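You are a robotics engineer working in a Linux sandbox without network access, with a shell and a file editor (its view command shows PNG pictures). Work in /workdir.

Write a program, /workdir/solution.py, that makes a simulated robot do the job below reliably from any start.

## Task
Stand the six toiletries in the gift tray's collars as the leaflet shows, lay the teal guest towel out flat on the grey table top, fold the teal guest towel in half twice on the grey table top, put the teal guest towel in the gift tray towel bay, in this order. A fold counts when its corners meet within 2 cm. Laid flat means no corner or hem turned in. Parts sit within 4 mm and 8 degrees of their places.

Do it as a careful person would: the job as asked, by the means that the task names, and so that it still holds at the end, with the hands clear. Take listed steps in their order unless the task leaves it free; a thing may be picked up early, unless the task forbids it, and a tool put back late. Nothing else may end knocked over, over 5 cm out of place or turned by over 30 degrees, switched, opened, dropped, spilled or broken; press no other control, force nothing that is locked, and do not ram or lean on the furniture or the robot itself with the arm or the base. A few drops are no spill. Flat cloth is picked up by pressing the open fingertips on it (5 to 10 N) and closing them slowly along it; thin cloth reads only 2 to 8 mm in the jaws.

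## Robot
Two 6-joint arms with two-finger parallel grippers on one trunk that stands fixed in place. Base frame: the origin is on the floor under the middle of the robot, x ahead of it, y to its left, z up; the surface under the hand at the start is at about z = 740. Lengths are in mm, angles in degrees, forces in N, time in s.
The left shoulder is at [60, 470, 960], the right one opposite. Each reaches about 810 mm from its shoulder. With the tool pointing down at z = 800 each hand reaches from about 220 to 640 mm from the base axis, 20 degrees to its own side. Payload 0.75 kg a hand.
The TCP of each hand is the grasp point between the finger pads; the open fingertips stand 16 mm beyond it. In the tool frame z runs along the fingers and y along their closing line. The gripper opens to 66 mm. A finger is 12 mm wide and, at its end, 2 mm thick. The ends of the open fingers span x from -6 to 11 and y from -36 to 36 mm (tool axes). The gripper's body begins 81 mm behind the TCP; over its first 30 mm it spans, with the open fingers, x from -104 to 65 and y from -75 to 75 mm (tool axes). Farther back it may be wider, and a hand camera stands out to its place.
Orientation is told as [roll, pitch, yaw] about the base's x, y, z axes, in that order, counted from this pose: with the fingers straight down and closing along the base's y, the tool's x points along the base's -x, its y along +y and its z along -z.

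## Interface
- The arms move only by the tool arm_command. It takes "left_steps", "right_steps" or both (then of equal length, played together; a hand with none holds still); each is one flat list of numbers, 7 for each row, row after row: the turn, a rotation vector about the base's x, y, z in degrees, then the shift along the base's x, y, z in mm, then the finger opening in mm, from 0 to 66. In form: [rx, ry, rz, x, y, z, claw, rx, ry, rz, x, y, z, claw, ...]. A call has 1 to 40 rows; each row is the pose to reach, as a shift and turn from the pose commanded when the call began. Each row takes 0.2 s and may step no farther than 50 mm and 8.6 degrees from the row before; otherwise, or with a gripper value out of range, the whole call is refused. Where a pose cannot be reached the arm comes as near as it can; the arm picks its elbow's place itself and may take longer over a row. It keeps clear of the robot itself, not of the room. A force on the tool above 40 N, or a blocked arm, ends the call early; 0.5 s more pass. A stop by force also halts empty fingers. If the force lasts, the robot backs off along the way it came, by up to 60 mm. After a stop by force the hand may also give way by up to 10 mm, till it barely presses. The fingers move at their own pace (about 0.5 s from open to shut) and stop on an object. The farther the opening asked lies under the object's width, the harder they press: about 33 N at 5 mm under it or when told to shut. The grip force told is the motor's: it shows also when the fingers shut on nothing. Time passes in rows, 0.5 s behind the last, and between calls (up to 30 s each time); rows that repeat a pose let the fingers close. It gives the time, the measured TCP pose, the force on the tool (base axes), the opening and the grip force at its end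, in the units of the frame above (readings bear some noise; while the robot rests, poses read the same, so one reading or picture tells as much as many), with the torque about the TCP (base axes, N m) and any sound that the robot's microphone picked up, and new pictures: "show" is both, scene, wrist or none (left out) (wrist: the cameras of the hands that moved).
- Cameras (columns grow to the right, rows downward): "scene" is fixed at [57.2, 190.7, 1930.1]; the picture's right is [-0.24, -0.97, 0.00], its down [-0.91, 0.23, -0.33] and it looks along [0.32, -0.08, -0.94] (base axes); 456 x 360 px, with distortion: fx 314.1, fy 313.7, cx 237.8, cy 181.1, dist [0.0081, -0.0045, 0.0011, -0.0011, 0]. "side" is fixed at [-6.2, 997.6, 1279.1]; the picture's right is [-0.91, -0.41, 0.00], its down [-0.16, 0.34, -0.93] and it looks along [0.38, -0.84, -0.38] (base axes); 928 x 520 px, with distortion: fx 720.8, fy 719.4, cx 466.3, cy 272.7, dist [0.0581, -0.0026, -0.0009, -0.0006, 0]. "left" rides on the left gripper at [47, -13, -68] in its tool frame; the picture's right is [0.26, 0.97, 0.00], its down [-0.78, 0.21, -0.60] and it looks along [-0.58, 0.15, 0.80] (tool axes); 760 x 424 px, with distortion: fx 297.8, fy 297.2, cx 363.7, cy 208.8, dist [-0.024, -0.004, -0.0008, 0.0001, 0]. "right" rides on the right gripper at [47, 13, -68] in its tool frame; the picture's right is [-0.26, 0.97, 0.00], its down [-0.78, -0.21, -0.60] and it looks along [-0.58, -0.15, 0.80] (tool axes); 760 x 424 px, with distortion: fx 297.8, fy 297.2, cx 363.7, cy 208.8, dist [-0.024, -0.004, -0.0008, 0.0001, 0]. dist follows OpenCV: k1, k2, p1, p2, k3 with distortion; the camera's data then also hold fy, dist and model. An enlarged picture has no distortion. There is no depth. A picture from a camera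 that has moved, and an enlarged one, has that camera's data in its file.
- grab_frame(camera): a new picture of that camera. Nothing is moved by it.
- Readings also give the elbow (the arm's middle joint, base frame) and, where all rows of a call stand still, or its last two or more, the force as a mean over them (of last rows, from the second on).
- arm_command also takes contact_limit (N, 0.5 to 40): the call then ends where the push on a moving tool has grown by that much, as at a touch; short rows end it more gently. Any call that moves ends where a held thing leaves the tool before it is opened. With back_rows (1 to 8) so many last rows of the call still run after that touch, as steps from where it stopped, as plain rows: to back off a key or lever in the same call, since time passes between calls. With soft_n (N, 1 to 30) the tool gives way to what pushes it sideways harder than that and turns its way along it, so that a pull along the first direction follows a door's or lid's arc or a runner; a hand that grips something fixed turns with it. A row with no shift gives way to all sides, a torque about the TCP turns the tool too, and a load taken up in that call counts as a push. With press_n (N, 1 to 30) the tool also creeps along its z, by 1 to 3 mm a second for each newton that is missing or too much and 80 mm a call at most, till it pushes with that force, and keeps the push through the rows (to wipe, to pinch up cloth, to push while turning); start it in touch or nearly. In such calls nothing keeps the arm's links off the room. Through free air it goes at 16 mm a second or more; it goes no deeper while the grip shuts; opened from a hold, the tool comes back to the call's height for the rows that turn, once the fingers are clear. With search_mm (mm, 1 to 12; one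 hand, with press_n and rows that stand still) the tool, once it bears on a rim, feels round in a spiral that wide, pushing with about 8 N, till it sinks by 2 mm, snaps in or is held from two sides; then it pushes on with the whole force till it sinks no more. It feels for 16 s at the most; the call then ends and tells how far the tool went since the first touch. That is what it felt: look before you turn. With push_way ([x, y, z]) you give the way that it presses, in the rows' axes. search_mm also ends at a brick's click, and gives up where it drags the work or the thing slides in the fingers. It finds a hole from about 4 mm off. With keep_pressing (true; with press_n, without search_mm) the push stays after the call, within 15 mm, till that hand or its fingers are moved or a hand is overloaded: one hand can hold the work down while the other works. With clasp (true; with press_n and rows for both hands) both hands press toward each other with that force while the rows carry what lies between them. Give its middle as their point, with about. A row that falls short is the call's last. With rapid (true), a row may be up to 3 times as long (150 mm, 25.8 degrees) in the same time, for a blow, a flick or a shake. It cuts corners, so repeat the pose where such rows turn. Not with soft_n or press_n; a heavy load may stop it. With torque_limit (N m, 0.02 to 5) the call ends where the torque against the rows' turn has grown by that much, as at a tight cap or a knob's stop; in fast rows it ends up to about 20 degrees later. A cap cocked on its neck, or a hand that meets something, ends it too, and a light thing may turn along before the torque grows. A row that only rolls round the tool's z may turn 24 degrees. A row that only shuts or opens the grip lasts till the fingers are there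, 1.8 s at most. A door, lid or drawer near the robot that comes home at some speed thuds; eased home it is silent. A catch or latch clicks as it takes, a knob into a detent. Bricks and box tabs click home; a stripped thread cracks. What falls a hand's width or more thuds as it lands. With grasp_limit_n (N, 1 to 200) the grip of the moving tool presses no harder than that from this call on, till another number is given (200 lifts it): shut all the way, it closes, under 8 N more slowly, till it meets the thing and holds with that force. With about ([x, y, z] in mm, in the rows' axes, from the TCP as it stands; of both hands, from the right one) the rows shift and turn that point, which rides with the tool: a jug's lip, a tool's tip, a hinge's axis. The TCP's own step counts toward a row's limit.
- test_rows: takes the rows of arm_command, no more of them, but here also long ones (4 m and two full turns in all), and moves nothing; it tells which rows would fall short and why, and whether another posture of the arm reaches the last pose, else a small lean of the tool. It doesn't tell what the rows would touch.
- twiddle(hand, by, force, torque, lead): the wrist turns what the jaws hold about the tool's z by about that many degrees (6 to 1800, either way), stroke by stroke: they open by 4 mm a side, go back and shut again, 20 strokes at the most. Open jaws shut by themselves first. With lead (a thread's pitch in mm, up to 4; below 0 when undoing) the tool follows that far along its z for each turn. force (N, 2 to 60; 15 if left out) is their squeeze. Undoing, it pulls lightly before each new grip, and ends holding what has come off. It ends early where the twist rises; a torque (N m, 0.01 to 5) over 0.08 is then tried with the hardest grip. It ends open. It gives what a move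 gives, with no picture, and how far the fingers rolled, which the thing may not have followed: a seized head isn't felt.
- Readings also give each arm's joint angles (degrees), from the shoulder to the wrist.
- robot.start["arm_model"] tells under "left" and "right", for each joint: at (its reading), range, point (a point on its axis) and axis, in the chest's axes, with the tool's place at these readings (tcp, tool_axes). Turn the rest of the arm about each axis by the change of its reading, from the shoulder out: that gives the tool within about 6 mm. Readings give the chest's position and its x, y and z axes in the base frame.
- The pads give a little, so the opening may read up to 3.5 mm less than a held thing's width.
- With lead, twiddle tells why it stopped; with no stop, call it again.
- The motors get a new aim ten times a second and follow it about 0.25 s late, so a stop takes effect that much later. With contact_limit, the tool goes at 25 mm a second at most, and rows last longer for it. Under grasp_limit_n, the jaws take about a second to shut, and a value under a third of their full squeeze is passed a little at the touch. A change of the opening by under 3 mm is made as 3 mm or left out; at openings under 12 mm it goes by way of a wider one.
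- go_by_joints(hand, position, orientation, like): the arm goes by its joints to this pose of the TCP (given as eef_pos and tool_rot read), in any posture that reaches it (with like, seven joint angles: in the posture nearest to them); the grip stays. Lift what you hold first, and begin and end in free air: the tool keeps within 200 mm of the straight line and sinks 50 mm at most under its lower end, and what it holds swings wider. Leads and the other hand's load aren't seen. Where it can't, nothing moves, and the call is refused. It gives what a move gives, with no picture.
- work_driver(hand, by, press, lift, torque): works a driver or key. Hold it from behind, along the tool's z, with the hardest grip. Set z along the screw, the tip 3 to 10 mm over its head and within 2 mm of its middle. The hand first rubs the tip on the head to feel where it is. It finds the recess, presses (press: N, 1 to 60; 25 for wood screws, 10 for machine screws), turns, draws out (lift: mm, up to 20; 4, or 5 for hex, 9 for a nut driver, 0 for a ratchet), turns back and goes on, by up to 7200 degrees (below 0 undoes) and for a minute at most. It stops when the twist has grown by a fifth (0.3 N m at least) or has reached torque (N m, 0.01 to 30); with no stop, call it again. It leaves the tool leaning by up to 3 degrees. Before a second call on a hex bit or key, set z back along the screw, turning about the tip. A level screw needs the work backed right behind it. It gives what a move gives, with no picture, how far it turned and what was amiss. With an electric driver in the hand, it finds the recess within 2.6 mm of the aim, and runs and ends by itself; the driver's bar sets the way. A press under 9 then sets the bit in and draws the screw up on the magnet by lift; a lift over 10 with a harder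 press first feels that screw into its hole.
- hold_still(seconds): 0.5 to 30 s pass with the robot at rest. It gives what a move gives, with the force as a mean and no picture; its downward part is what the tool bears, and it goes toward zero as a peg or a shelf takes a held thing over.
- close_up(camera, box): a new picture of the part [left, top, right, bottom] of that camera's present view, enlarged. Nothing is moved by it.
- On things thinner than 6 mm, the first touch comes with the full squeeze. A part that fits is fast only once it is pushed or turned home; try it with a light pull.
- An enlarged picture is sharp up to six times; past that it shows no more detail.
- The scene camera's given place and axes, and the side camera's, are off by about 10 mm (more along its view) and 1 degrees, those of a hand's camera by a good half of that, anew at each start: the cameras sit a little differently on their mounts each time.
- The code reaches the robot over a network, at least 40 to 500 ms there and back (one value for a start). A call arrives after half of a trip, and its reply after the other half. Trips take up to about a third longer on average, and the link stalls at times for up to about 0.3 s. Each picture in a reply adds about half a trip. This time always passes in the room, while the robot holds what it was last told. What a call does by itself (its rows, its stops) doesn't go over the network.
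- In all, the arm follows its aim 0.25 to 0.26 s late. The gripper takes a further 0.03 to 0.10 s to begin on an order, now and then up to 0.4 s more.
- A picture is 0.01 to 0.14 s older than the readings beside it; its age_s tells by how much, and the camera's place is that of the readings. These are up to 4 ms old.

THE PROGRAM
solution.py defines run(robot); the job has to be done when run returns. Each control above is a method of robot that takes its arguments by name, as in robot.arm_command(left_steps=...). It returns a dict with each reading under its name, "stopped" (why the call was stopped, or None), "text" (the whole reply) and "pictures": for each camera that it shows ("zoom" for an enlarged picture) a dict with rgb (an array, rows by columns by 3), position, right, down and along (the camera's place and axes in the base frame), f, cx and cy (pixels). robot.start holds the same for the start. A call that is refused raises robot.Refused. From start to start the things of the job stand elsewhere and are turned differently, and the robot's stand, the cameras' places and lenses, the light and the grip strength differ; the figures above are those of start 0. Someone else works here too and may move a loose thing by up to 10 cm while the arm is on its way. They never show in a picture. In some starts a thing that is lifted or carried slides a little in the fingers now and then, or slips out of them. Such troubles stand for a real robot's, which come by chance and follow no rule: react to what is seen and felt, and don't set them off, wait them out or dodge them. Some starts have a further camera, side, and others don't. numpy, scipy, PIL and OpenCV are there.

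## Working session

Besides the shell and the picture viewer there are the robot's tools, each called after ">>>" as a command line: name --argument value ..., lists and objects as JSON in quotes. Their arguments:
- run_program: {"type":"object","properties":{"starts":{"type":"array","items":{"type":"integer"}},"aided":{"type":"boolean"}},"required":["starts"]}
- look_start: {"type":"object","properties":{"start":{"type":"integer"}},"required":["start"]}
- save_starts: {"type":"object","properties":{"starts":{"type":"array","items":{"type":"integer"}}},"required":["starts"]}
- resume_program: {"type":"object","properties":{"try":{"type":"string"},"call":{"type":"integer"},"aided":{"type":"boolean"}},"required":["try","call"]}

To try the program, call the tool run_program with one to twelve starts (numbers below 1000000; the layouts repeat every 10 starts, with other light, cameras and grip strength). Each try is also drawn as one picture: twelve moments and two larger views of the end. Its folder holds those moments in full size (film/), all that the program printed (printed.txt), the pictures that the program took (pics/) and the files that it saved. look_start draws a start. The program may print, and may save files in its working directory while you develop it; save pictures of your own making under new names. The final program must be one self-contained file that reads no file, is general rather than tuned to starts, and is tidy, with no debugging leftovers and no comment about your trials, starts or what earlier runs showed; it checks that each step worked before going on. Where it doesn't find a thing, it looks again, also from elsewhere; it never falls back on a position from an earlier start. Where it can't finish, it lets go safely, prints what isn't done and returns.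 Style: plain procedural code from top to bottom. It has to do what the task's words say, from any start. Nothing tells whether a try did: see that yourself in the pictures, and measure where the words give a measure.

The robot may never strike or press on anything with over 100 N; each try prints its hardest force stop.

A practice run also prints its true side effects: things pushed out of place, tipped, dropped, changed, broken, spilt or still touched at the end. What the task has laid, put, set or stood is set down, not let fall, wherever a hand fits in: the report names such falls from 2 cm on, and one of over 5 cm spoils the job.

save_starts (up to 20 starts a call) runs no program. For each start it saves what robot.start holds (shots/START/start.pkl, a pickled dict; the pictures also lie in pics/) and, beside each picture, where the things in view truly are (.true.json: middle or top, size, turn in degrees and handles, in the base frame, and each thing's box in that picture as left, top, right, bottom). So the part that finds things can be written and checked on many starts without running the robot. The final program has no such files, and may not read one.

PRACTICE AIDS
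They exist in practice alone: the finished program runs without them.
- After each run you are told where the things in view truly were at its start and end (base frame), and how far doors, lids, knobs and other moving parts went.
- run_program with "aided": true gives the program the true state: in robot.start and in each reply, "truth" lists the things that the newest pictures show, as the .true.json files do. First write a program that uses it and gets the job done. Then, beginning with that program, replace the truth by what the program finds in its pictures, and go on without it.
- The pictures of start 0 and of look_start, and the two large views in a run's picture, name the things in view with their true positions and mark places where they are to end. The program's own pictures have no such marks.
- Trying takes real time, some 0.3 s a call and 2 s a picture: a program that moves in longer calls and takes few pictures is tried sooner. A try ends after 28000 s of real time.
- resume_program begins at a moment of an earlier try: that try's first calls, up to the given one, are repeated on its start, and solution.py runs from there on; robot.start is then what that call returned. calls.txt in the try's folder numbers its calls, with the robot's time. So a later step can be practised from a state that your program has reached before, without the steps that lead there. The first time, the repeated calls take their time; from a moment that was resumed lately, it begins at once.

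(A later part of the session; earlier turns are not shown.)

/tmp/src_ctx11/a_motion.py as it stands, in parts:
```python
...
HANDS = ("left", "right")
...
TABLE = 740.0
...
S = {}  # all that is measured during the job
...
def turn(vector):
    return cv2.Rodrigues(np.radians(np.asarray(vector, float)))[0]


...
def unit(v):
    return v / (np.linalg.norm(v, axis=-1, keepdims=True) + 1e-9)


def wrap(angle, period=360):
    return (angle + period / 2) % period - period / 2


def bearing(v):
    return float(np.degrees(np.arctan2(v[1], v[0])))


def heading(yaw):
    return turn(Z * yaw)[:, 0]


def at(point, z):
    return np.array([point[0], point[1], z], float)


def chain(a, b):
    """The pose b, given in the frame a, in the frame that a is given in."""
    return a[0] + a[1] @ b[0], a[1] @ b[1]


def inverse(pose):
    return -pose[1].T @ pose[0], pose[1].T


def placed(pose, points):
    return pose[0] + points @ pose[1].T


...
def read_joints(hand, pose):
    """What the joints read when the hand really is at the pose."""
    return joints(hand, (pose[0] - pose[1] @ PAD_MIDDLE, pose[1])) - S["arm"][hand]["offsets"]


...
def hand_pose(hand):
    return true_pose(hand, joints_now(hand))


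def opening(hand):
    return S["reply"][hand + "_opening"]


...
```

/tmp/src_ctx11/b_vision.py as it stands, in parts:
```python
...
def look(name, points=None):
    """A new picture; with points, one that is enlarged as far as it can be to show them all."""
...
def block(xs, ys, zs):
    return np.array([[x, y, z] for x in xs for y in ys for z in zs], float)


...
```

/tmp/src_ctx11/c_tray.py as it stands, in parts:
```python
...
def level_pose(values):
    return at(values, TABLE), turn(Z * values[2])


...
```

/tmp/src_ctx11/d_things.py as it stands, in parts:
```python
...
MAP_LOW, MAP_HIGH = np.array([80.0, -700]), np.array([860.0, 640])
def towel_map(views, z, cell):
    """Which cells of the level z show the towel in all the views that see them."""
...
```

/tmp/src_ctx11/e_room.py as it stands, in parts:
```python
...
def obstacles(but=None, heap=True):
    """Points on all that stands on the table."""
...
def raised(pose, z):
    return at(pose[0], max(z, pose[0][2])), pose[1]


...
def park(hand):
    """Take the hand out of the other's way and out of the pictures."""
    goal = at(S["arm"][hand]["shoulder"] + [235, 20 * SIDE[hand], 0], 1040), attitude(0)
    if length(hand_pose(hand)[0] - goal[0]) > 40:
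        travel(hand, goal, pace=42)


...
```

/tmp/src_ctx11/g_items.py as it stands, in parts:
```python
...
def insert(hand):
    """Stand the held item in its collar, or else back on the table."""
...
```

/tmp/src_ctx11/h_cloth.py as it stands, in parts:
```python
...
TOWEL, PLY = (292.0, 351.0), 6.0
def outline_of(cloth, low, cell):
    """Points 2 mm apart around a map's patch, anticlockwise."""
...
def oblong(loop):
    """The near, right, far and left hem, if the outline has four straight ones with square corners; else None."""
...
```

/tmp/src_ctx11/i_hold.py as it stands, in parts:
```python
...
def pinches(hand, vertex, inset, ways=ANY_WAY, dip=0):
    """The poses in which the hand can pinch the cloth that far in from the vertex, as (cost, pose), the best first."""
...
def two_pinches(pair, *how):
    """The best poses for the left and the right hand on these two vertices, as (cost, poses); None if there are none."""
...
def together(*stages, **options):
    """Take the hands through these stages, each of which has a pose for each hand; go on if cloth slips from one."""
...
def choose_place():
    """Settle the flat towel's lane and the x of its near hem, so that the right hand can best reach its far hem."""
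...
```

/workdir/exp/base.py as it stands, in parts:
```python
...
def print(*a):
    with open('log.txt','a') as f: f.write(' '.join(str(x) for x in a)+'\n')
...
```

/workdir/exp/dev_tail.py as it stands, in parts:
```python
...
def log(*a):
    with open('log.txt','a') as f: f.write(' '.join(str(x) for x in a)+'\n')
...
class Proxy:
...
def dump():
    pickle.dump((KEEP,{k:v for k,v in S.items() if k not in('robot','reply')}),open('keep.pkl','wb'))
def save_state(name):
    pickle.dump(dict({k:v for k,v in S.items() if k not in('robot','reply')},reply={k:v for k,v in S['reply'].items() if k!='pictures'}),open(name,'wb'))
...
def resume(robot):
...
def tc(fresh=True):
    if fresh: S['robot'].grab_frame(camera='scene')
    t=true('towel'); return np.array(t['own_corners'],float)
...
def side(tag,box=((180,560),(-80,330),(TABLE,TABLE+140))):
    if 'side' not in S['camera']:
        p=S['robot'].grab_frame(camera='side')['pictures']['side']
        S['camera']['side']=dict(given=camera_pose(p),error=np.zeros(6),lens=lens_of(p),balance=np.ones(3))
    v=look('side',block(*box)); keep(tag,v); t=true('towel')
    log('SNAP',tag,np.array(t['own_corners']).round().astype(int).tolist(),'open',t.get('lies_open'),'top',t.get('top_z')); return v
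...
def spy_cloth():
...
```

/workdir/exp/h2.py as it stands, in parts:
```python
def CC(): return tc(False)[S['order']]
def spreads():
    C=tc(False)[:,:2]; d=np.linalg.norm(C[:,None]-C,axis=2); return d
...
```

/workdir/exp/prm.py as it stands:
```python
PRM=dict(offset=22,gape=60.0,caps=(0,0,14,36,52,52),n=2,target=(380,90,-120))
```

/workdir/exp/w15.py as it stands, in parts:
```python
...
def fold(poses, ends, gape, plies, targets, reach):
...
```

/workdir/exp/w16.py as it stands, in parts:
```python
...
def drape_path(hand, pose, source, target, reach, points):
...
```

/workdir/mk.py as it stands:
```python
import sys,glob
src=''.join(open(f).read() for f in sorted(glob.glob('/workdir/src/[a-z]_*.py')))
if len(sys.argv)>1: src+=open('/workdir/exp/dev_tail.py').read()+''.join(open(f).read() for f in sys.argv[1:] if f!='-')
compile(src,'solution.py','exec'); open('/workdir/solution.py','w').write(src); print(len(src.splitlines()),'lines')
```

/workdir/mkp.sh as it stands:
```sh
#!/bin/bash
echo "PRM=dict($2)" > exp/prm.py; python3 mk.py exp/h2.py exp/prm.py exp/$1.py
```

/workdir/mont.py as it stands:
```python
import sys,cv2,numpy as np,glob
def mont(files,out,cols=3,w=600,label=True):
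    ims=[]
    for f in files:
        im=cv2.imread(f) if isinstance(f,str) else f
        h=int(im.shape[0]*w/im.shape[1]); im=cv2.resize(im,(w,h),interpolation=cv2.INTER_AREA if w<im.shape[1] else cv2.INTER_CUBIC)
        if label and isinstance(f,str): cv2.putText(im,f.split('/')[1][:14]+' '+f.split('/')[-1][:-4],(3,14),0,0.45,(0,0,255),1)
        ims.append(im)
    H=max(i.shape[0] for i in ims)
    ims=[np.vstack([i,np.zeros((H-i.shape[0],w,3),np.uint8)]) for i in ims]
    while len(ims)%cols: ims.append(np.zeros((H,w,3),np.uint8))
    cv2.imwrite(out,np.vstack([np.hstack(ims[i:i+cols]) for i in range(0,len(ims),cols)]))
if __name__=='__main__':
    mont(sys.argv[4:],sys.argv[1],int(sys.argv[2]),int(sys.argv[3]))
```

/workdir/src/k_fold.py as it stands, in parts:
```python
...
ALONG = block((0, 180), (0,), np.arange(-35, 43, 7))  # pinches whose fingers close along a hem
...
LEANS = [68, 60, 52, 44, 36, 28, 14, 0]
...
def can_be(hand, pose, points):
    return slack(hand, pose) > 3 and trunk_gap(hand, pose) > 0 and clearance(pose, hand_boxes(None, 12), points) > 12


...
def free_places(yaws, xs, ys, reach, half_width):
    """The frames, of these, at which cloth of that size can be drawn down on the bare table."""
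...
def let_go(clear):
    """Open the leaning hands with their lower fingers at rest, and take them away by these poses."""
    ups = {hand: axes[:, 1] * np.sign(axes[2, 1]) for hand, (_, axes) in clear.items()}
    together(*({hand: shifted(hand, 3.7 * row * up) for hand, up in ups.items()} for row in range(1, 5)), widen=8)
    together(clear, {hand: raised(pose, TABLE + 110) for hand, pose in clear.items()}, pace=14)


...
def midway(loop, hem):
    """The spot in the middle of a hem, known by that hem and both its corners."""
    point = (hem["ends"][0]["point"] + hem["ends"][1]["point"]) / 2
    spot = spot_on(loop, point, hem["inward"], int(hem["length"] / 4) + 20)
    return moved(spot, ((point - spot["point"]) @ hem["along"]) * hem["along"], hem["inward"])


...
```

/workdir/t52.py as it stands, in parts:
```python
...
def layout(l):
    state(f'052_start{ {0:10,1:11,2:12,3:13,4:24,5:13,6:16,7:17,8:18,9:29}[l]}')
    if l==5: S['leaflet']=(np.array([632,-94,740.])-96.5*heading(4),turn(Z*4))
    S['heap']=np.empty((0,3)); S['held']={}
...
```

```bash
cd /workdir && for r in 060 061 062 063; do echo == $r; grep -hE "ST |RES|goals|plan|Error" runs/${r}_start11/log.txt | cut -c1-260 | tail -32; done
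```

```text
== 060
   goals [('l', [378.8, 290.0], [376.0, 289.0, 746.0], [376.4, 288.9, 741.0]), ('r', [360.4, -24.7], [362.3, -22.6, 746.0], [364.2, -20.3, 744.5])]
   ST down [('l', [376.0, 289.0, 741.0], 39.8), ('r', [364.0, -20.0, 745.0], 39.6)] [[237, 315, 745], [218, -32, 745], [508, -51, 743], [530, 304, 744]] top 754.0
   ST pinched [('l', [377.0, 289.0, 741.0], 3.4), ('r', [365.0, -20.0, 745.0], 3.9)] [[256, 318, 745], [235, -39, 745], [495, -51, 743], [516, 305, 743]] top 756.0
   ST tent [('l', [372.0, 293.0, 777.0], 3.4), ('r', [361.0, -29.0, 772.0], 3.9)] [[258, 315, 745], [236, -35, 746], [490, -48, 743], [503, 305, 744]] top 792.0
   plan (array([440., 140., 740.]), 180.0, [68, 69])
   ST hangs [('l', [594.0, 298.0, 906.0], 3.1), ('r', [594.0, -13.0, 913.0], 3.8)] [[593, 317, 774], [598, -38, 778], [611, -35, 784], [604, 321, 782]] top 915.0
   ST laid [('l', [439.0, 300.0, 794.0], 3.1), ('r', [437.0, -20.0, 796.0], 3.8)] [[558, 314, 743], [551, -41, 743], [558, -38, 747], [566, 317, 749]] top 802.0
   ST free [('l', [423.0, 295.0, 852.0], 31.9), ('r', [421.0, -14.0, 852.0], 32.5)] [[557, 314, 743], [551, -41, 743], [558, -37, 747], [565, 317, 749]] top 759.0
RES1 bottom-top [8. 3.] [7. 4.]
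   goals [('l', [491.0, 138.6], [489.5, 138.5, 749.0], [490.4, 138.2, 743.1])]
   ST down [('l', [490.0, 138.0, 743.0], 59.8), ('r', [289.0, -492.0, 1047.0], 66.0)] [[557, 313, 743], [551, -41, 743], [558, -37, 747], [565, 317, 749]] top 760.0
   ST pinched [('l', [493.0, 135.0, 745.0], 8.5), ('r', [289.0, -492.0, 1047.0], 66.0)] [[562, 284, 743], [556, -20, 743], [564, -16, 746], [570, 287, 748]] top 787.0
   ST tent [('l', [492.0, 135.0, 782.0], 8.5), ('r', [289.0, -492.0, 1047.0], 66.0)] [[564, 273, 743], [558, -8, 743], [566, -4, 746], [572, 276, 748]] top 816.0
   plan (array([330.,  80., 740.]), -120.00000000000001, [43])
   ST hangs [('l', [417.0, 223.0, 937.0], 7.9), ('r', [288.0, -491.0, 1046.0], 66.0)] [[469, 200, 782], [464, 196, 778], [461, 184, 778], [497, 197, 800]] top 958.0
   ST laid [('l', [328.0, 84.0, 760.0], 7.9), ('r', [288.0, -492.0, 1046.0], 66.0)] [[460, 189, 754], [458, 185, 748], [462, 174, 745], [473, 174, 755]] top 781.0
   ST free [('l', [322.0, 61.0, 848.0], 31.6), ('r', [288.0, -492.0, 1046.0], 66.0)] [[460, 189, 754], [458, 185, 749], [462, 174, 745], [472, 173, 755]] top 779.0
RES2 20.0 [[-6, -7], [-2, -7], [6, 2], [2, 11]]
   ST scoop down [('l', [291.0, 488.0, 1037.0], 65.7), ('r', [324.0, 68.0, 753.0], 62.4)] [[460, 189, 754], [458, 185, 748], [462, 174, 745], [472, 173, 755]] top 779.0
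   ST scooped [('l', [291.0, 488.0, 1036.0], 65.7), ('r', [339.0, 103.0, 751.0], 8.8)] [[468, 203, 754], [466, 199, 748], [470, 189, 745], [480, 186, 755]] top 778.0
   ST over bay [('l', [291.0, 488.0, 1036.0], 65.7), ('r', [338.0, -221.0, 1009.0], 7.8)] [[376, -209, 837], [376, -215, 835], [383, -226, 838], [413, -200, 864]] top 1028.0
   plan (array([ 375.2, -340.2,  746.2]), -89.83680713598403, [70])
   ST hangs [('l', [291.0, 488.0, 1036.0], 65.7), ('r', [371.0, -175.0, 931.0], 7.2)] [[393, -145, 763], [392, -151, 757], [395, -166, 755], [436, -166, 795]] top 943.0
   ST laid [('l', [291.0, 488.0, 1036.0], 65.7), ('r', [374.0, -338.0, 799.0], 7.2)] [[412, -173, 760], [407, -175, 755], [419, -187, 750], [453, -208, 749]] top 808.0
   ST free [('l', [290.0, 489.0, 1036.0], 65.7), ('r', [375.0, -359.0, 850.0], 32.1)] [[413, -174, 760], [407, -176, 755], [419, -188, 750], [454, -209, 749]] top 800.0
RES3 True 57.4 [[-13, -10], [-11, -16], [1, -4], [22, 31]] [-48.  -13.7  20.7]
== 061
RES skip (30, 10, 30)
RES skip (54, 10, 30, 68)
RES (45, 10, 30, 68) hang [-11.  -5.  11.] [-11.  -4.   6.] laid [-50. -17.] [-3. -3.] tail [-30. -14.] [-3. -4.] [3.8, 4.8]
RES skip (54, 10, 30, 68, 25)
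RES skip (54, 10, 30, 54, 25)
RES skip (54, 10, 30, 68, -15)
RES skip (54, 10, 30, 80)
RES skip (54, 10, 30, 68)
   ST free [('l', [403.0, 293.0, 855.0], 31.6), ('r', [401.0, -15.0, 855.0], 31.6)] [[519, 301, 743], [549, -45, 743], [552, -41, 748], [549, 315, 761]] top 764.0
RES1 bottom-top [30. 14.] [3. 4.]
   goals [('l', [484.0, 136.0], [485.7, 137.5, 749.0], [486.8, 137.4, 743.0])]
   ST down [('l', [487.0, 137.0, 743.0], 59.5), ('r', [290.0, -491.0, 1046.0], 65.5)] [[519, 301, 743], [549, -45, 743], [552, -41, 748], [549, 314, 762]] top 765.0
RES skip (44, 10, 25)
RES skip (44, 10, 25, 52)
RES skip (44, 10, 25, 60)
RES (36, 10, 25) hang [[0, 8, -29], [9, 4, -17], [-38, 16, 16]] laid [[-19, 1], [18, 13], [8, 15]] tail [[-21, 1], [16, 13], [8, 15]] 39.0 39.0 [8.8]
RES skip (44, 10, 25, 44, 25)
RES skip (44, 10, 25, 44, -30)
RES skip (44, 10, 25, 20)
RES skip (44, 10, 25, 0)
RES skip (44, 10, 25)
   ST free [('l', [311.0, 50.0, 846.0], 31.6), ('r', [289.0, -491.0, 1047.0], 65.5)] [[460, 164, 753], [470, 183, 743], [462, 145, 744], [469, 149, 754]] top 778.0
RES2 38.8 [[-1, -6], [-22, -7], [15, 5], [8, 9]]
   ST scoop down [('l', [293.0, 491.0, 1035.0], 65.5), ('r', [317.0, 61.0, 751.0], 62.1)] [[460, 164, 753], [470, 183, 743], [462, 145, 744], [469, 149, 754]] top 778.0
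   ST scooped [('l', [293.0, 491.0, 1035.0], 65.5), ('r', [339.0, 94.0, 751.0], 8.2)] [[468, 172, 753], [478, 191, 743], [469, 153, 744], [476, 156, 754]] top 778.0
   plan [(5, 33, 55), (-3, 79, 29), (9, 148, 2), (11, 149, 34), (13, 149, 35), (19, 150, 45), (22, 150, 41), (22, 150, 21)]
   ST free 3 [('l', [292.0, 491.0, 1035.0], 65.5), ('r', [373.0, -16.0, 752.0], 8.1)] [[443, 120, 753], [447, 142, 743], [454, 106, 745], [457, 111, 756]] top 776.0
   ST free 5 [('l', [292.0, 492.0, 1035.0], 65.5), ('r', [373.0, -155.0, 792.0], 8.1)] [[444, -26, 754], [447, -3, 743], [454, -38, 745], [458, -36, 757]] top 817.0
   ST free 6 [('l', [292.0, 491.0, 1034.0], 65.5), ('r', [374.0, -259.0, 791.0], 8.1)] [[444, -137, 773], [447, -117, 777], [450, -130, 763], [459, -142, 775]] top 815.0
   ST free 8 [('l', [292.0, 492.0, 1034.0], 65.5), ('r', [375.0, -328.0, 767.0], 8.1)] [[448, -192, 760], [451, -169, 749], [452, -185, 749], [461, -200, 763]] top 791.0
   ST free [('l', [292.0, 492.0, 1034.0], 65.5), ('r', [379.0, -335.0, 871.0], 32.1)] [[448, -192, 760], [451, -169, 749], [452, -185, 749], [461, -200, 763]] top 779.0
RES3 True 32.6 [[5, -5], [-17, -2], [-1, -1], [13, 8]] [-31.7  -4.2  16.3]
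== 062
   ST down [('l', [375.0, 289.0, 741.0], 39.8), ('r', [363.0, -20.0, 745.0], 39.6)] [[237, 315, 745], [218, -32, 745], [508, -51, 743], [530, 304, 744]] top 754.0
   plan [410. 140. 740.] 180.0
RES ('d', 68, 16) [68, 68, 68, 60, 52] hang [-11.  -7.  10.] [-16.  -4.   6.] laid [ 2. -5.] [-3. -7.] [3.8, 3.4]
RES ('d', 84, 16) [84, 84, 84, 60, 52] hang [-37.  -4.  15.] [-25.  -3.  10.] laid [ 2. -5.] [-5. -4.] [3.8, 3.4]
RES ('d', 44, 16) [44, 36, 44, 44, 44] hang [-21.  -4.   5.] [-10.  -3.   5.] laid [-3. -2.] [ 0. -4.] [3.8, 3.4]
RES ('taut', 68, 16) [68, 68, 68, 68, 52] hang [-35.  -4.   9.] [-11.  -3.   7.] laid [ 0. -2.] [ 1. -3.] [3.8, 3.6]
RES ('long', 68, 16) [68, 68, 68, 52, 52] hang [-24.  -2.   9.] [-6. -3.  7.] laid [ 0. -2.] [ 0. -3.] [3.8, 3.6]
RES ('d', 68, 30) [68, 68, 68, 60, 52] hang [-23.  -2.   9.] [-11.  -3.   7.] laid [ 0. -2.] [ 1. -3.] [3.8, 3.6]
RES ('d', 68, 8) [68, 68, 68, 60, 52] hang [-24.  -1.   9.] [-10.  -3.   8.] laid [-1. -2.] [ 0. -4.] [3.8, 3.6]
RES ('d', 68, 16) [68, 68, 68, 60, 52] hang [-32.  -2.   9.] [-11.  -3.   7.] laid [-1. -2.] [ 1. -3.] [3.8, 3.6]
   ST free [('l', [393.0, 297.0, 851.0], 32.4), ('r', [394.0, -16.0, 850.0], 32.5)] [[546, 315, 743], [543, -43, 743], [542, -40, 750], [547, 317, 749]] top 760.0
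RES1 bottom-top [1. 2.] [-1.  3.]
   goals [('l', [474.0, 138.9], [471.3, 138.2, 749.0], [473.9, 136.8, 743.5])]
   ST down [('l', [474.0, 137.0, 744.0], 59.8), ('r', [288.0, -492.0, 1044.0], 66.0)] [[546, 314, 743], [543, -43, 743], [542, -40, 750], [547, 317, 749]] top 760.0
   plan [370.  40. 740.] -149.99999999999997
RES ('d', 68, 16) [67, 67, 67, 51, 43] hang [[-34, -2, 2], [0, 0, 0], [21, -23, 0], [-60, 12, 28]] laid [[-19, -17], [0, 0], [23, 2], [-3, 9]] 46.0 [7.5]
RES skip ('d', 84, 16)
RES ('d', 44, 16) [43, 43, 43, 43, 43] hang [[-8, 4, 3], [0, 0, 0], [20, -5, 7], [-9, 31, 29]] laid [[-5, -1], [0, 0], [27, 9], [14, 21]] 34.0 [7.5]
RES ('d', 14, 16) [13, 13, 13, 13, 13] hang [[-6, 2, 1], [0, 0, 0], [20, 0, 14], [-15, 26, 24]] laid [[-12, 1], [0, 0], [31, 9], [3, 21]] 43.0 [7.3]
RES ('taut', 68, 16) [67, 67, 67, 51, 43] hang [[-8, 4, 3], [0, 0, 0], [24, -7, 15], [-10, 25, 39]] laid [[-3, -1], [0, 0], [41, 2], [31, 11]] 44.0 [6.9]
RES ('long', 68, 16) [67, 67, 67, 43, 35] hang [[-11, 6, 5], [0, 0, 0], [25, -9, 18], [-14, 17, 41]] laid [[0, 1], [0, 0], [49, -1], [31, 9]] 50.0 [6.6]
RES ('d', 68, 30) [67, 67, 67, 51, 43] hang [[-6, 4, 5], [0, 0, 0], [27, -7, 18], [-6, 17, 43]] laid [[-1, 3], [0, 0], [52, 9], [31, 18]] 53.0 [6.1]
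RES ('d', 68, 8) [67, 67, 67, 51, 43] hang [[-9, 3, 6], [0, 0, 0], [27, -9, 19], [-11, 13, 42]] laid [[-1, 0], [0, 0], [49, 10], [29, 14]] 51.0 [5.8]
RES ('d', 68, 16) [67, 67, 67, 51, 43] hang [[-6, 2, 7], [0, 0, 0], [22, -4, 21], [-8, 15, 45]] laid [[1, 2], [0, 0], [44, 12], [32, 18]] 45.0 [5.2]
   ST free [('l', [356.0, 29.0, 850.0], 31.9), ('r', [288.0, -492.0, 1044.0], 66.0)] [[555, 87, 749], [554, 89, 743], [523, 57, 743], [535, 58, 760]] top 788.0
RES2 44.6 [[-19, -6], [-19, -8], [24, 4], [13, 9]]
   ST scoop down [('l', [291.0, 489.0, 1040.0], 66.0), ('r', [359.0, 38.0, 751.0], 62.5)] [[555, 87, 749], [554, 89, 743], [523, 57, 743], [535, 58, 760]] top 788.0
   ST scooped [('l', [291.0, 490.0, 1040.0], 66.0), ('r', [386.0, 61.0, 751.0], 8.2)] [[562, 85, 749], [562, 87, 743], [529, 57, 743], [541, 56, 760]] top 783.0
   plan [(7, 4, 41), (-3, 3, 28), (-9, 7, 28), (-10, 9, 28), (-7, 17, 25), (-4, 26, 27), (0, 35, 27), (-7, 47, 15), (2, 57, 30), (9, 66, 50), (15, 73, 59), (19, 79, 59), (21, 84, 59), (23, 87, 50), (24, 89, 42), (25, 91, 21)]
   ST laid [('l', [291.0, 490.0, 1040.0], 66.0), ('r', [375.0, -114.0, 781.0], 7.3)] [[478, 31, 749], [476, 33, 743], [474, -11, 743], [483, -4, 760]] top 802.0
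   ST free [('l', [291.0, 490.0, 1040.0], 66.0), ('r', [380.0, -124.0, 855.0], 31.6)] [[477, 33, 749], [476, 34, 743], [474, -10, 743], [483, -2, 761]] top 799.0
RES3 True 44.0 [[-19, 0], [-20, -1], [24, -4], [16, 5]] [-14.5 212.7  17.2]
== 063
   goals [('l', [496.0, 137.6], [492.9, 136.9, 749.0], [494.0, 137.0, 743.3])]
   ST down [('l', [494.0, 137.0, 743.0], 59.8), ('r', [288.0, -492.0, 1043.0], 66.0)] [[546, 314, 743], [543, -43, 743], [542, -40, 750], [547, 316, 749]] top 760.0
   ST pinched [('l', [496.0, 134.0, 744.0], 8.5), ('r', [288.0, -492.0, 1043.0], 66.0)] [[556, 283, 743], [554, -17, 743], [553, -14, 750], [557, 285, 749]] top 778.0
   ST tent [('l', [489.0, 140.0, 765.0], 8.4), ('r', [288.0, -492.0, 1043.0], 66.0)] [[555, 280, 743], [558, -3, 743], [556, 1, 749], [555, 283, 749]] top 793.0
   plan (array([380.,  90., 740.]), -119.99999999999999, [[0, 0, 14, 36, 44]])
RES hang ABCD [[21, 53, -145], [7, 62, -151], [-10, 55, -153], [-42, 58, -144]] 63.0 8.2
RES laid ABCD [[-86, 53, -17], [-108, 58, -17], [-121, 51, -17], [-129, 61, -14]] 43.0 7.9
RES tail ABCD [[-86, 53, -13], [-107, 60, -13], [-119, 53, -11], [-128, 62, -9]] 43.0 7.9
RES hang ABCD [[17, 50, -149], [6, 55, -162], [-8, 50, -162], [-32, 63, -145]] 51.0 7.6
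RES laid ABCD [[-116, 57, -14], [-149, 56, -14], [-154, 50, -10], [-144, 67, -6]] 38.0 7.5
RES tail ABCD [[-121, 57, -11], [-155, 56, -11], [-159, 50, -7], [-150, 66, -2]] 38.0 7.5
RES free ABCD [[-152, 59, -105], [-185, 57, -105], [-189, 51, -101], [-180, 68, -96]] 38.0 31.9
```

```bash
cd /workdir && ls -t t5*.py t6*.py 2>/dev/null | head; cat t52.py t53.py; for f in t54.py t55.py t56.py; do [ -f $f ] && (echo "# $f"; cat $f); done; cat src/e_room.py
```

```text
t58.py
t57.py
t53.py
t56.py
t55.py
t54.py
t52.py
t51.py
t50.py
t6.py
exec(open('dev.py').read())
import itertools
def layout(l):
    state(f'052_start{ {0:10,1:11,2:12,3:13,4:24,5:13,6:16,7:17,8:18,9:29}[l]}')
    if l==5: S['leaflet']=(np.array([632,-94,740.])-96.5*heading(4),turn(Z*4))
    S['heap']=np.empty((0,3)); S['held']={}
def margin(hand,pose,pts,w=36):
    m=slack(hand,pose)-4
    if m>0: m=min(m,trunk_gap(hand,pose))
    if m>0: m=min(m,clearance(pose,hand_boxes(None,w),pts)-10)
    return m
if __name__=='__main__':
  for l in range(10):
    layout(l); pts=obstacles(); low=pts[pts[:,2]<TABLE+40]
    for sign in (1,-1):
        res=[]
        for yaw,x,y in block(np.arange(-20,21,10),np.arange(335,470,15),np.arange(20,150,15)):
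            way=sign*heading(yaw); across=heading(yaw+90); c=np.array([x,y,TABLE])
            loc=(low-c)@np.array([way,across]).T
            if ((loc[:,0]>-170)&(loc[:,0]<25)&(np.abs(loc[:,1])<190)).any(): continue
            if min((c+a*way+b*across)[0] for a in(-145,10) for b in(-178,178))<S['table edge']+5: continue
            leans=[]
            for h in HANDS[::-1]:
                best=(0,0)
                for lean in (70,60,50,40,30):
                    z=max(14,75*np.sin(np.radians(lean))-97*np.cos(np.radians(lean))+16)
                    ok=[t for t in (0,10,-10,20,30) if margin(h,(c+SIDE[h]*158*across+z*Z,turn(np.cross(Z,way)*lean)@attitude(yaw-SIDE[h]*90,t)),pts)>0]
                    if ok: best=(lean,ok[0]); break
                leans.append(best)
                if not best[0]: break
            if len(leans)==2: res.append((min(a for a,_ in leans)+sum(a for a,_ in leans)/10-sum(abs(t) for _,t in leans)/10-abs(yaw)/10,int(yaw),int(x),int(y),leans))
        print(l,sign,[r[1:] for r in sorted(res,reverse=True)[:3]])
exec(open('t52.py').read().split("if __name__")[0])
log=print; note=lambda *a:0
def rect(c,a,b):
    m=np.zeros((400,700),bool); m[int((c[0]-a/2-80)/2):int((c[0]+a/2-80)/2),int((c[1]-b/2+700)/2):int((c[1]+b/2+700)/2)]=True; return outline_of(m,MAP_LOW,2.0)
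def fold(poses,ends,gape,plies,targets,reach):
    t=time.time(); plan=plan_drape(poses,targets,reach)
    print('   ',len(targets),plan and (plan[0][0][:2],round(bearing(plan[0][1][:,0])),[[round(np.degrees(np.arcsin(abs(q[1][2,1])))) for q in p[5:10]] for p in plan[1].values()]),[(round(bearing(-p[1][:,0])),round(np.degrees(np.arccos(-p[1][2,2])))) for p in poses.values()],round(time.time()-t,1)); return plan and plan[0]
park=lambda h:0
other_hand=lambda h: np.empty((0,3))
for l in range(10):
    layout(l); choose_place(); y,near=S['place']; print(l,y,near); t=time.time()
    loop=rect((near+146,y),292,351); f=fold_once(loop,oblong(loop))
    if not f: continue
    loop=rect(placed(f,-65*X),146,351); f=fold_again(loop,oblong(loop))
    if f: print('    scoop',[(round(c),round(bearing(-p[1][:,0]))) for c,p in scoops(dict(point=f[0],inward=-f[1][:,0]))][:2])
# t54.py
exec(open('t52.py').read().split("if __name__")[0])
for l in (0,1,3,6,8,9):
    layout(l); pts=obstacles(heap=False)
    print(l,S['tray'][0],bearing(S['tray'][1][:,0]))
    for yaw in (0,180):
      pose=placed(S["tray"], np.array([BAY - 40, 40, 250])),attitude(bearing(S['tray'][1][:,0])+yaw)
      for way in (-1,1):
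        target=chain(S["tray"], (np.array([BAY , way * 80, TRAY_FLOOR]), turn(Z * 90 * way)))
        for lean in (68,60,44):
            path=drape_path(pose,(pose[0],turn(Z*bearing(target[1][:,0]))),target,lean,150)
            print('  ',yaw,way,lean,'slack',[round(slack('right',p)) for p in path[4:]],'trunk',[round(trunk_gap('right',p)) for p in path[4:]],'clear',[round(clearance(p,hand_boxes(None,30),pts)) for p in path[4:]], 'jump',np.abs(np.diff([read_joints('right', p) for p in path], axis=0)).max().round())
# t55.py
exec(open('t52.py').read().split("if __name__")[0])
other_hand=lambda h: np.empty((0,3))
layout(2); pts=obstacles(heap=False)
# fold 2: which leans are feasible for each hand, by crease place and way
for hand in HANDS:
  for way in range(0,360,30):
    out=[]
    for x,y in [(330,80),(350,40),(390,40),(390,-10),(350,-20),(420,0),(300,0),(300,100),(400,100),(350,200),(400,250)]:
        target=level_pose((x,y,way)); best=0; why=''
        for flip in (0,180):
          for tilt in (0,15,-15):
            pose=at(target[0],TABLE+200),attitude(way+90+flip,tilt)
            for lean in (68,60,52,44,36):
                path=drape_path(pose,(pose[0],target[1]),target,lean,155)[4:]
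                if lean>best and all(slack(hand,p)>3 and trunk_gap(hand,p)>0 and clearance(p,hand_boxes(None,12),pts)>8 for p in path): best=lean
        sc=min([c for c,_ in scoops(dict(point=target[0],inward=-target[1][:,0]))]+[99])
        out.append(f'{best:2d}/{round(sc):2d}')
    print(hand,way,*out)
# t56.py
exec(open('t52.py').read().split("if __name__")[0])
other_hand=lambda h: np.empty((0,3))
for l in (2,5,1,6,4):
  layout(l); pts=obstacles(heap=False); res=[]
  for point,axes in free_places(np.arange(180, 271, 15), np.arange(310, 451, 20), np.arange(0, 181, 20), 155, 80):
    costs = [min([cost for cost, _ in scoops(dict(point=point + shift, inward=-axes[:, 0]))] + [np.inf]) for shift in (12 * X + 12 * Y, -8 * X)]
    if max(costs)==np.inf: continue
    way=bearing(axes[:,0]); best=(0,)
    for flip in (0,180):
      for tilt in (0,15,-15,30,-30):
        pose=at(point,TABLE+200),attitude(way+90+flip,tilt)
        for lean in (68,60,52):
            if lean<=best[0]: break
            path=drape_path(pose,(pose[0],axes),(point,axes),lean,155)[4:]
            if all(slack('left',p)>3 and trunk_gap('left',p)>0 and clearance(p,hand_boxes(None,12),pts)>8 for p in path): best=(lean,flip,tilt)
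    if best[0]: res.append((best,round(way),int(point[0]),int(point[1]),round(max(costs))))
  print(l,len(res),sorted(res,key=lambda r:(-r[0][0],abs(r[0][2]),r[4]))[:8])


# ---------------------------------------------------------------- keeping clear

PALM = np.array([[(-104, -75, -127), (65, 75, -97)], [(-145, -75, -240), (65, 75, -127)],
                 [(30, -35, -100), (65, 35, -68)]], float)
FINGER = np.array([[(-9, 0, -20), (10, 6, 0)], [(-14, 0, -50), (18, 14, -20)], [(-23, 0, -97), (30, 28, -50)]], float)
PALM_CORNERS = np.concatenate([block(*box.T) for box in PALM])
PALM_SKIN = np.concatenate([block(*np.linspace(*box, 4).T) for box in PALM])
HAND_CORE = np.array([[x, side * y, z] for x, y, z in ((0, 22, -25), (0, 42, -115), (-35, 35, -195)) for side in (-1, 1)])


def hand_boxes(hand, width):
    """Boxes that enclose the hand and what it holds, in sets, each with its frame in the hand's."""
    finger = FINGER + Y * width / 2
    sets = [((np.zeros(3), np.eye(3)), np.concatenate([PALM, finger, np.sort(finger * [1, -1, 1], axis=1)]))]
    if hand in S["held"]:
        name, grip = S["held"][hand]
        sets.append((grip, np.array([[item_points(name).min(0), item_points(name).max(0)]])))
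    return sets


def obstacles(but=None, heap=True):
    """Points on all that stands on the table."""
    points = [leaflet_points(), placed(S["tray"], frame_edges(0, TRAY_HALF, TRAY_HALF, TRAY_RIM, 1, 12)[0])]
    for name, pose in S["item"].items():
        if name != but and name not in [held for held, _ in S["held"].values()]:
            skin = block(np.linspace(-26, 26, 6), (-12, 12), (70,)) if name == "soap" else item_points(name)[::4]
            points += [placed(pose, skin * [1, 1, share]) for share in (1, 0.75, 0.5, 0.2)]
    return np.concatenate(points + [S["heap"]] * heap)


def clearance(pose, boxes, points):
    """The least distance from the boxes at the pose to the points, and from the palm to the table."""
    least = placed(pose, PALM_CORNERS)[:, 2].min() - TABLE
    for frame, bounds in boxes:
        local = placed(inverse(chain(pose, frame)), points)
        local = local[np.abs(local).max(1) < 330]
        gaps = np.maximum(np.maximum(bounds[:, :1] - local, local - bounds[:, 1:]), 0)
        least = min(least, np.sqrt(np.square(gaps).sum(-1).min(initial=1e4)))
    return least


def other_hand(hand):
    return placed(hand_pose(OTHER[hand]), PALM_SKIN)


def trunk_gap(hand, pose):
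    """How much nearer the hand may come to the robot's own trunk, in front of it or above it."""
    core, palm = placed(forward(hand, read_joints(hand, pose)), HAND_CORE), placed(pose, PALM_CORNERS)
    return min(np.maximum(core[:, 0] - 218, core[:, 2] - 900).min(), np.maximum(palm[:, 0] - 135, palm[:, 2] - 960).min())


def raised(pose, z):
    return at(pose[0], max(z, pose[0][2])), pose[1]


def facing(hand, point):
    """The yaw of the hand when its arm points straight at the point."""
    return bearing(point - S["arm"][hand]["shoulder"])


def route_margin(hand, start, route, boxes, points):
    """The least clearance along the straight lines through the poses; negative if the arm cannot follow."""
    least, q = 100.0, read_joints(hand, start)
    for pose in route:
        step = step_between(start, pose)
        count = int(max(length(step[3:]) / 15, length(step[:3]) / 6)) + 1
        for i in range(1, count + 1):
            here = nudged(start, step * i / count)
            q, before = read_joints(hand, here), q
            if slack(hand, here) < -1 or np.abs(q - before).max() > 40:
                return -1.0
            least = min(least, clearance(here, boxes, points), trunk_gap(hand, here) + 30)
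        start = pose
    return least


def route_to(hand, goal):
    """The simplest way to the goal that keeps well clear of everything, or else the clearest."""
    start, boxes, points = hand_pose(hand), hand_boxes(hand, S["arm"][hand]["claw"]), np.r_[obstacles(), other_hand(hand)]
    wanted = min(30.0, *(0.9 * min(clearance(pose, boxes, points), trunk_gap(hand, pose) + 30) for pose in (start, goal)))
    swung = true_pose(hand, (joints_now(hand) + read_joints(hand, goal)) / 2)
    shoulder = S["arm"][hand]["shoulder"]
    near = shoulder + 360 * heading(facing(hand, swung[0])), attitude(facing(hand, swung[0]))
    routes = [[goal], [swung, goal]]
    for z in (890, 940, 1060):
        ends = raised(start, z), raised(goal, z)
        routes += [[ends[0], *middle, ends[1], goal] for middle in ([], [raised(swung, z)], [(at(near[0], z), near[1])])]
    margins = []
    for route in routes:
        margins.append(route_margin(hand, start, route, boxes, points))
        if margins[-1] >= max(wanted, 1):
            break
    if max(margins) < 0 or clearance(goal, boxes, obstacles(heap=False)) <= 0:
        raise GiveUp("the %s hand has no clear way" % hand)
    return routes[len(margins) - 1 - int(np.argmax(margins[::-1]))]


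def travel(hand, goal, **options):
    return go(hand, *route_to(hand, goal), **options)


def park(hand):
    """Take the hand out of the other's way and out of the pictures."""
    goal = at(S["arm"][hand]["shoulder"] + [235, 20 * SIDE[hand], 0], 1040), attitude(0)
    if length(hand_pose(hand)[0] - goal[0]) > 40:
        travel(hand, goal, pace=42)


def pose_to_see(hand, target, axes, distance):
    """The pose with these axes in which the hand's camera has the target just above the fingertips."""
    eye, lens_axes = S["camera"][hand]["given"]
    return target - axes @ (eye + distance * unit(lens_axes[:, 2] - 0.2 * lens_axes[:, 1])), axes
```

```bash
cd /workdir && cat t57.py t58.py; cat dev.py | head -60
```

```text
exec(open('t52.py').read().split("if __name__")[0])
other_hand=lambda h: np.empty((0,3))
def dummy(p,inward): return dict(point=p,inward=inward)
for l in map(int,sys.argv[1:]):
    layout(l); choose_place(); y,near=S['place']; t=time.time(); c=np.array([near+146,y,TABLE])
    poses=two_pinches(dict(left=dummy(c+175*Y,-Y),right=dummy(c-175*Y,Y)),18,ALONG)[1]
    res=[]
    for target in free_places((-60,-45,-30,-15,0,15,120,135,150,165,180,195),np.arange(290,471,30),np.arange(-20,141,20),138,178):
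        way=target[1][:,0]; mid=placed(target,-66*X)
        a,b=sorted([dummy(mid+73*way,-way),dummy(mid-73*way,way)],key=lambda s:-s['point'][1]-0.3*s['point'][0])
        found=two_pinches(dict(left=a,right=b),20,ALONG) or two_pinches(dict(left=b,right=a),20,ALONG)
        if not found: continue
        plan=plan_drape(poses,[(0,target)],138)
        if not plan: continue
        res.append((round(found[0],1),round(bearing(way)),int(target[0][0]),int(target[0][1]),[round(np.degrees(np.arcsin(abs(p[-1][1][2,1])))) for p in plan[1].values()],[(int(p[0][0]),int(p[0][1]),round(bearing(-p[1][:,0])),round(np.degrees(np.arccos(-p[1][2,2])))) for p in found[1].values()]))
    print(l,len(res),round(time.time()-t))
    seen=set()
    for r in sorted(res):
        if r[1] not in seen: print('   ',r); seen.add(r[1])
exec(open('t52.py').read().split("if __name__")[0])
other_hand=lambda h: np.empty((0,3))
def dummy(p,inward): return dict(point=p,inward=inward)
layout(2)
for yaw in (0,15,30,45,60):
    print('crease line yaw',yaw)
    for y in (160,130,100,70,40,10):
        out=[]
        for x in (300,330,360,390,420,450,480,510):
            mid=np.array([x,y,TABLE]); way=heading(yaw)
            a,b=dummy(mid+73*way,-way),dummy(mid-73*way,way)
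            f=[two_pinches(dict(left=p,right=q),20,ALONG) for p,q in ((a,b),)]
            out.append('/'.join('%3.1f'%g[0] if g else ' - ' for g in f))
        print('  ',y,*out,sep='  ')
for l in range(10):
    layout(l); out=[]
    for yaw in (195,210,225,15,30,45):
        P=np.array([placed(f,-66*X)[:2] for f in free_places((yaw,),np.arange(250,520,10),np.arange(-40,201,10),138,178)])
        out.append((yaw,len(P) and (int(P[:,0].min()),int(P[:,0].max()),int(P[:,1].min()))))
    print(l,out)
import pickle,types,sys,glob,time
exec(''.join(open(f).read() for f in sorted(glob.glob('/workdir/src/[a-y]_*.py'))))
np.set_printoptions(suppress=True,linewidth=200,precision=2)
def tr(r,name):
    for t in r.get('truth') or []:
        if t['name']==name: return t
def boot(start):
    rb=types.SimpleNamespace(start=start); set_up_arms(rb); set_up_cameras(rb); return rb
def draw(view,sets,k=1):
    im=np.clip(view['rgb'],0,255).astype(np.uint8)[...,::-1].copy()
    if k!=1: im=cv2.resize(im,None,fx=k,fy=k,interpolation=cv2.INTER_CUBIC)
    for P,c in sets:
        if len(P)==0: continue
        for u in (project(view,P)+.5)*k-.5:
            if np.abs(u).max()<5000: cv2.circle(im,(int(u[0]*16),int(u[1]*16)),12,c,-1,cv2.LINE_AA,4)
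    return im
from mont import mont
NAMES={'bath foam':'small bath foam bottle','soap':'rose soap carton','shower gel':'small shower gel bottle','bath oil':'bath oil vial','lip balm':'lip balm stick','body butter':'body butter jar','towel':'teal guest towel','tray':'gift tray','leaflet':'gift set leaflet'}
def load(run):
    K,s=pickle.load(open(f'/workdir/runs/{run}/keep.pkl','rb')); S.clear(); S.update(s)
    for k in K:
        k['raw']=k['u8'].astype(np.float32); k['rgb']=k['raw']*S['camera'][k['name']]['balance'].astype(np.float32)
    return K
import json
def state(run):
    S.clear(); S.update(pickle.load(open(f'/workdir/runs/{run}/state.pkl','rb')))
def pic(run,f,name=None,op=None):
    p=json.load(open(f'/workdir/runs/{run}/pics/{f}.json')); p['rgb']=cv2.imread(f'/workdir/runs/{run}/pics/{f}.png')[...,::-1].copy()
    v=view_of(name or f.split('_')[1],p)
    if op is not None: v['opening']=op
    return v
```

```bash
cd /workdir && (timeout 500 python3 t57.py 0 1 2 3 4 > /tmp/a1.txt 2>&1 & timeout 500 python3 t57.py 5 6 7 8 9 > /tmp/a2.txt 2>&1; wait); cat /tmp/a1.txt /tmp/a2.txt | cut -c1-150; python3 t58.py | head -36
```

```text
0 0 35
1 1 1
    (np.float64(4.6), -165, 320, 80, [14, 0], [(434, 110, 15, 21), (332, 83, 15, 28)])
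2 3 38
    (np.float64(4.6), -165, 320, 80, [28, 0], [(434, 110, 15, 21), (332, 83, 15, 28)])
3 2 14
    (np.float64(5.4), -165, 350, 80, [28, 14], [(464, 110, 15, 14), (362, 83, 15, 35)])
4 0 29
5 0 10
6 2 3
    (np.float64(5.4), -165, 350, 80, [44, 14], [(464, 110, 15, 14), (362, 83, 15, 35)])
7 3 21
    (np.float64(4.6), -165, 320, 80, [28, 0], [(434, 110, 15, 21), (332, 83, 15, 28)])
8 0 30
9 2 20
    (np.float64(5.4), -165, 350, 80, [44, 14], [(464, 110, 15, 14), (362, 83, 15, 35)])
crease line yaw 0
    160   -    -    -    -    -    -    -    - 
    130   -    -    -    -    -    -    -    - 
    100   -    -    -    -    -    -    -    - 
    70   -    -    -    -    -    -    -    - 
    40   -    -    -    -    -    -    -    - 
    10   -    -    -    -    -    -    -    - 
crease line yaw 15
    160   -    -    -    -    -    -    -    - 
    130   -    -    -    -    -    -    -    - 
    100   -    -    -    -   5.8   -    -    - 
    70   -    -    -    -    -    -    -    - 
    40   -    -    -    -    -    -    -    - 
    10   -    -    -    -    -    -    -    - 
crease line yaw 30
    160   -    -    -    -    -    -    -    - 
    130   -    -   4.2  3.8  4.2  5.0  7.0   - 
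    100   -    -   3.6  3.5  3.8  5.2   -    - 
    70   -    -   3.6  3.8  4.7   -    -    - 
    40   -    -    -   4.6  6.7   -    -    - 
    10   -    -    -    -    -    -    -    - 
crease line yaw 45
    160   -   4.1  3.8  3.8  4.3  5.5   -    - 
    130   -    -   3.5  3.5  3.5  3.6  4.6  7.0
    100   -    -   3.6  3.5  3.5  3.5  4.7   - 
    70   -    -   3.7  3.6  3.5   -    -    - 
    40   -    -   4.8  4.5  4.6   -    -    - 
    10   -    -    -    -    -    -    -    - 
crease line yaw 60
    160   -   3.3  3.3  3.4  3.6  4.6  5.8   - 
    130   -   3.4  3.3  3.2  3.2  3.4  4.2  5.7
    100   -   4.0  3.4  3.3  3.3  3.4  3.6  5.2
    70   -    -   4.5  3.9  3.4  3.5  4.0   - 
    40   -    -    -    -   4.3  3.6   -    - 
    10   -    -    -   3.4  3.5  4.8   -    - 
0 [(195, (313, 433, -22)), (210, (337, 477, -6)), (225, (366, 486, 6)), (15, (306, 446, -57)), (30, (342, 412, -52)), (45, (363, 393, -56))]
```

```bash
cd /workdir && cat > t59.py <<'EOF'
exec(open('t52.py').read().split("if __name__")[0])
other_hand=lambda h: np.empty((0,3))
def dummy(p,inward): return dict(point=p,inward=inward)
def lean_of(p): return round(np.degrees(np.arcsin(abs(p[1][2,1]))))
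for l in map(int,sys.argv[1:]):
    layout(l); choose_place(); y,near=S['place']; t=time.time(); c=np.array([near+146,y,TABLE])
    poses=two_pinches(dict(left=dummy(c+175*Y,-Y),right=dummy(c-175*Y,Y)),18,ALONG)[1]
    res=[]; pts=obstacles(heap=False)
    for yaw in (25,35,45,55,205,215,225,235):
      for mx,my,_ in block(np.arange(350,471,20),np.arange(60,161,20),(0,)):
        p=np.array([mx,my,TABLE])+66*heading(yaw)
        f=free_places((yaw,),(p[0],),(p[1],),138,178)
        if not f: continue
        target=f[0]; way=heading(yaw%180); mid=np.array([mx,my,TABLE])
        line=np.cross(Z, poses["left"][0] - poses["right"][0]); y0=bearing(line) if yaw>90 and line[0]<0 or yaw<90 and line[0]>0 else bearing(-line)
        paths={}
        for h in HANDS[::-1]:
            cost,paths[h]=drape_path(h,poses[h],(np.mean([q for q,_ in poses.values()],axis=0),turn(Z*y0)),target,138,pts)
            if cost==np.inf: break
        else:
            found=two_pinches(dict(left=dummy(mid+73*way,-way),right=dummy(mid-73*way,way)),20,ALONG)
            if found: res.append((-min(lean_of(p[-2]) for p in paths.values()),round(found[0],1),yaw,int(mx),int(my),[[lean_of(q) for q in p[5:10]] for p in paths.values()]))
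    print(l,len(res),round(time.time()-t),flush=True)
    seen=set()
    for r in sorted(res):
        if r[2] not in seen: print('   ',*r,sum(q[2]==r[2] for q in res)); seen.add(r[2])
EOF
(timeout 550 python3 t59.py 0 1 2 3 4 > /tmp/a1.txt 2>&1 & timeout 550 python3 t59.py 5 6 7 8 9 > /tmp/a2.txt 2>&1; wait); cat /tmp/a1.txt /tmp/a2.txt | cut -c1-150
```

```text
0 0 1
1 3 1
    -14 3.7 215 430 120 [[52, 44, 36, 28, 28], [68, 52, 36, 14, 14]] 3
2 18 4
    -28 5.2 215 470 120 [[60, 44, 44, 36, 28], [68, 68, 68, 36, 28]] 15
    0 3.7 205 390 100 [[68, 68, 68, 52, 44], [68, 44, 36, 14, 0]] 3
3 14 4
    -28 5.3 215 470 120 [[60, 44, 36, 28, 28], [68, 68, 68, 36, 28]] 10
    -14 3.5 225 430 100 [[52, 44, 44, 28, 14], [68, 44, 36, 14, 14]] 4
4 1 1
    0 5.1 205 390 140 [[68, 68, 68, 52, 44], [68, 44, 36, 14, 0]] 1
5 0 1
6 6 1
    -28 5.4 215 470 120 [[60, 44, 44, 36, 28], [68, 68, 68, 36, 28]] 6
7 13 3
    -14 3.7 215 430 120 [[52, 44, 36, 28, 28], [68, 52, 36, 14, 14]] 12
    0 3.7 205 390 100 [[68, 68, 68, 52, 44], [68, 44, 36, 14, 0]] 1
8 5 2
    0 3.7 205 390 100 [[68, 68, 68, 52, 44], [68, 44, 36, 14, 0]] 3
    0 3.8 215 410 80 [[52, 44, 36, 28, 14], [68, 44, 36, 14, 0]] 2
9 17 3
    -28 5.4 215 470 120 [[60, 44, 44, 36, 28], [68, 68, 68, 36, 28]] 14
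    0 3.7 205 390 100 [[68, 68, 68, 52, 44], [68, 44, 36, 14, 0]] 3
```

```bash
cd /workdir && cat > exp/w17.py <<'EOF'
def drape_path(hand, pose, source, target, reach, points):
    point, axes = chain(inverse(source), pose)
    spin, course = wrap(bearing(target[1][:, 0]) - bearing(source[1][:, 0])), [c[:2] for c in PRM['course']]
    def stage(middle, lean, share=1.0):
        return chain((middle, turn(Z * spin * share) @ source[1]), (point, turn(Y * lean * share) @ axes))
    leans, middles = [], placed(target, np.insert(course, 1, 0, axis=1))
    for middle,(_,_,cap) in zip(middles,PRM['course']):
        leans.append(next((lean for lean in [cap]+LEANS if lean<=cap and can_be(hand, stage(middle, lean), points)), None))
        if leans[-1] is None: return np.inf, None
    lifted = raised(source, middles[0][2] + 20)[0]
    path = ([stage(lifted + share * (middles[0] + 20 * Z - lifted), leans[0], share) for share in np.linspace(0, 1, 5)]
            + [stage(middle, lean) for middle, lean in zip(middles, leans)])
    smooth = np.abs(np.diff([read_joints(hand, pose) for pose in path], axis=0)).max() < 75
    log('   leans',leans,smooth)
    return 68 - max(leans[-2:]) if smooth and all(can_be(hand, pose, points) for pose in path[:5]) else np.inf, path
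def report(tag,target,hand='left',pic=True):
    p=hand_pose(hand)[0]
    if pic: side(tag,((p[0]-90,p[0]+170),(p[1]-90,p[1]+170),(TABLE,p[2]+30)))
    else: tc()
    C=placed(inverse(target),CC()); P=placed(inverse(target),p)
    o=[2,1,0,3] if target[1][1,0]<0 else [3,0,1,2]
    log('RES',tag,round(p[2]-TABLE),'ABCD',(C-at(P,0))[o].round().astype(int).tolist(),spreads().max().round(),opening(hand))
def drape(target,paths,reach):
    st=[dict(zip(paths,p)) for p in zip(*paths.values())]
    together(*st[:5],pace=20,rest=6); report('hang',target)
    k0=5
    for k in PRM['stops']:
        together(*st[k0:5+k+1],pace=PRM.get('pace',16)); report('s%d'%k,target); k0=5+k+1
    let_go(st[-1]); report('free',target); return True
def fold_again(loop, hems):
    ends, sides = [midway(loop, hem) for hem in hems[1::2]], [midway(loop, hem) for hem in hems[::2]]
    along, middle = unit(ends[1]["point"] - ends[0]["point"]), (sides[0]["point"] + sides[1]["point"]) / 2
    middle += along * (((ends[0]["point"] + ends[1]["point"]) / 2 - middle) @ along)
    middle += PRM['offset']*unit(sides[1]["point"] - sides[0]["point"])
    park("right")
    options = pinches("left", dict(point=middle, inward=np.cross(along, Z)), 0, ALONG)
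    return fold(dict(left=options[0][1]), dict(left=ends), PRM['gape'], 2, [(0,level_pose(PRM['target']))], 155)
def body(robot):
    spy_cloth(); log(PRM)
    views=[look(h) for h in HANDS]; loop=outline_of(towel_map(views,TABLE+PLY/2,2.0),MAP_LOW,2.0); hems=oblong(loop)
    fold_again(loop,hems)
def run(robot):
    robot=Proxy(robot); resume(robot)
    try: body(robot)
    except Exception: log(traceback.format_exc()); print('failed')
    log('END',robot.n); dump(); save_state('state.pkl')
EOF
./mkp.sh w17 "offset=15,gape=60.0,target=(370,80,-120),stops=(2,3,5),course=[(-290,168,0),(-240,148,0),(-150,128,0),(-95,90,14),(-36,34,44),(0,14,52),(18,40,52)]"
```

```text
2545 lines
```

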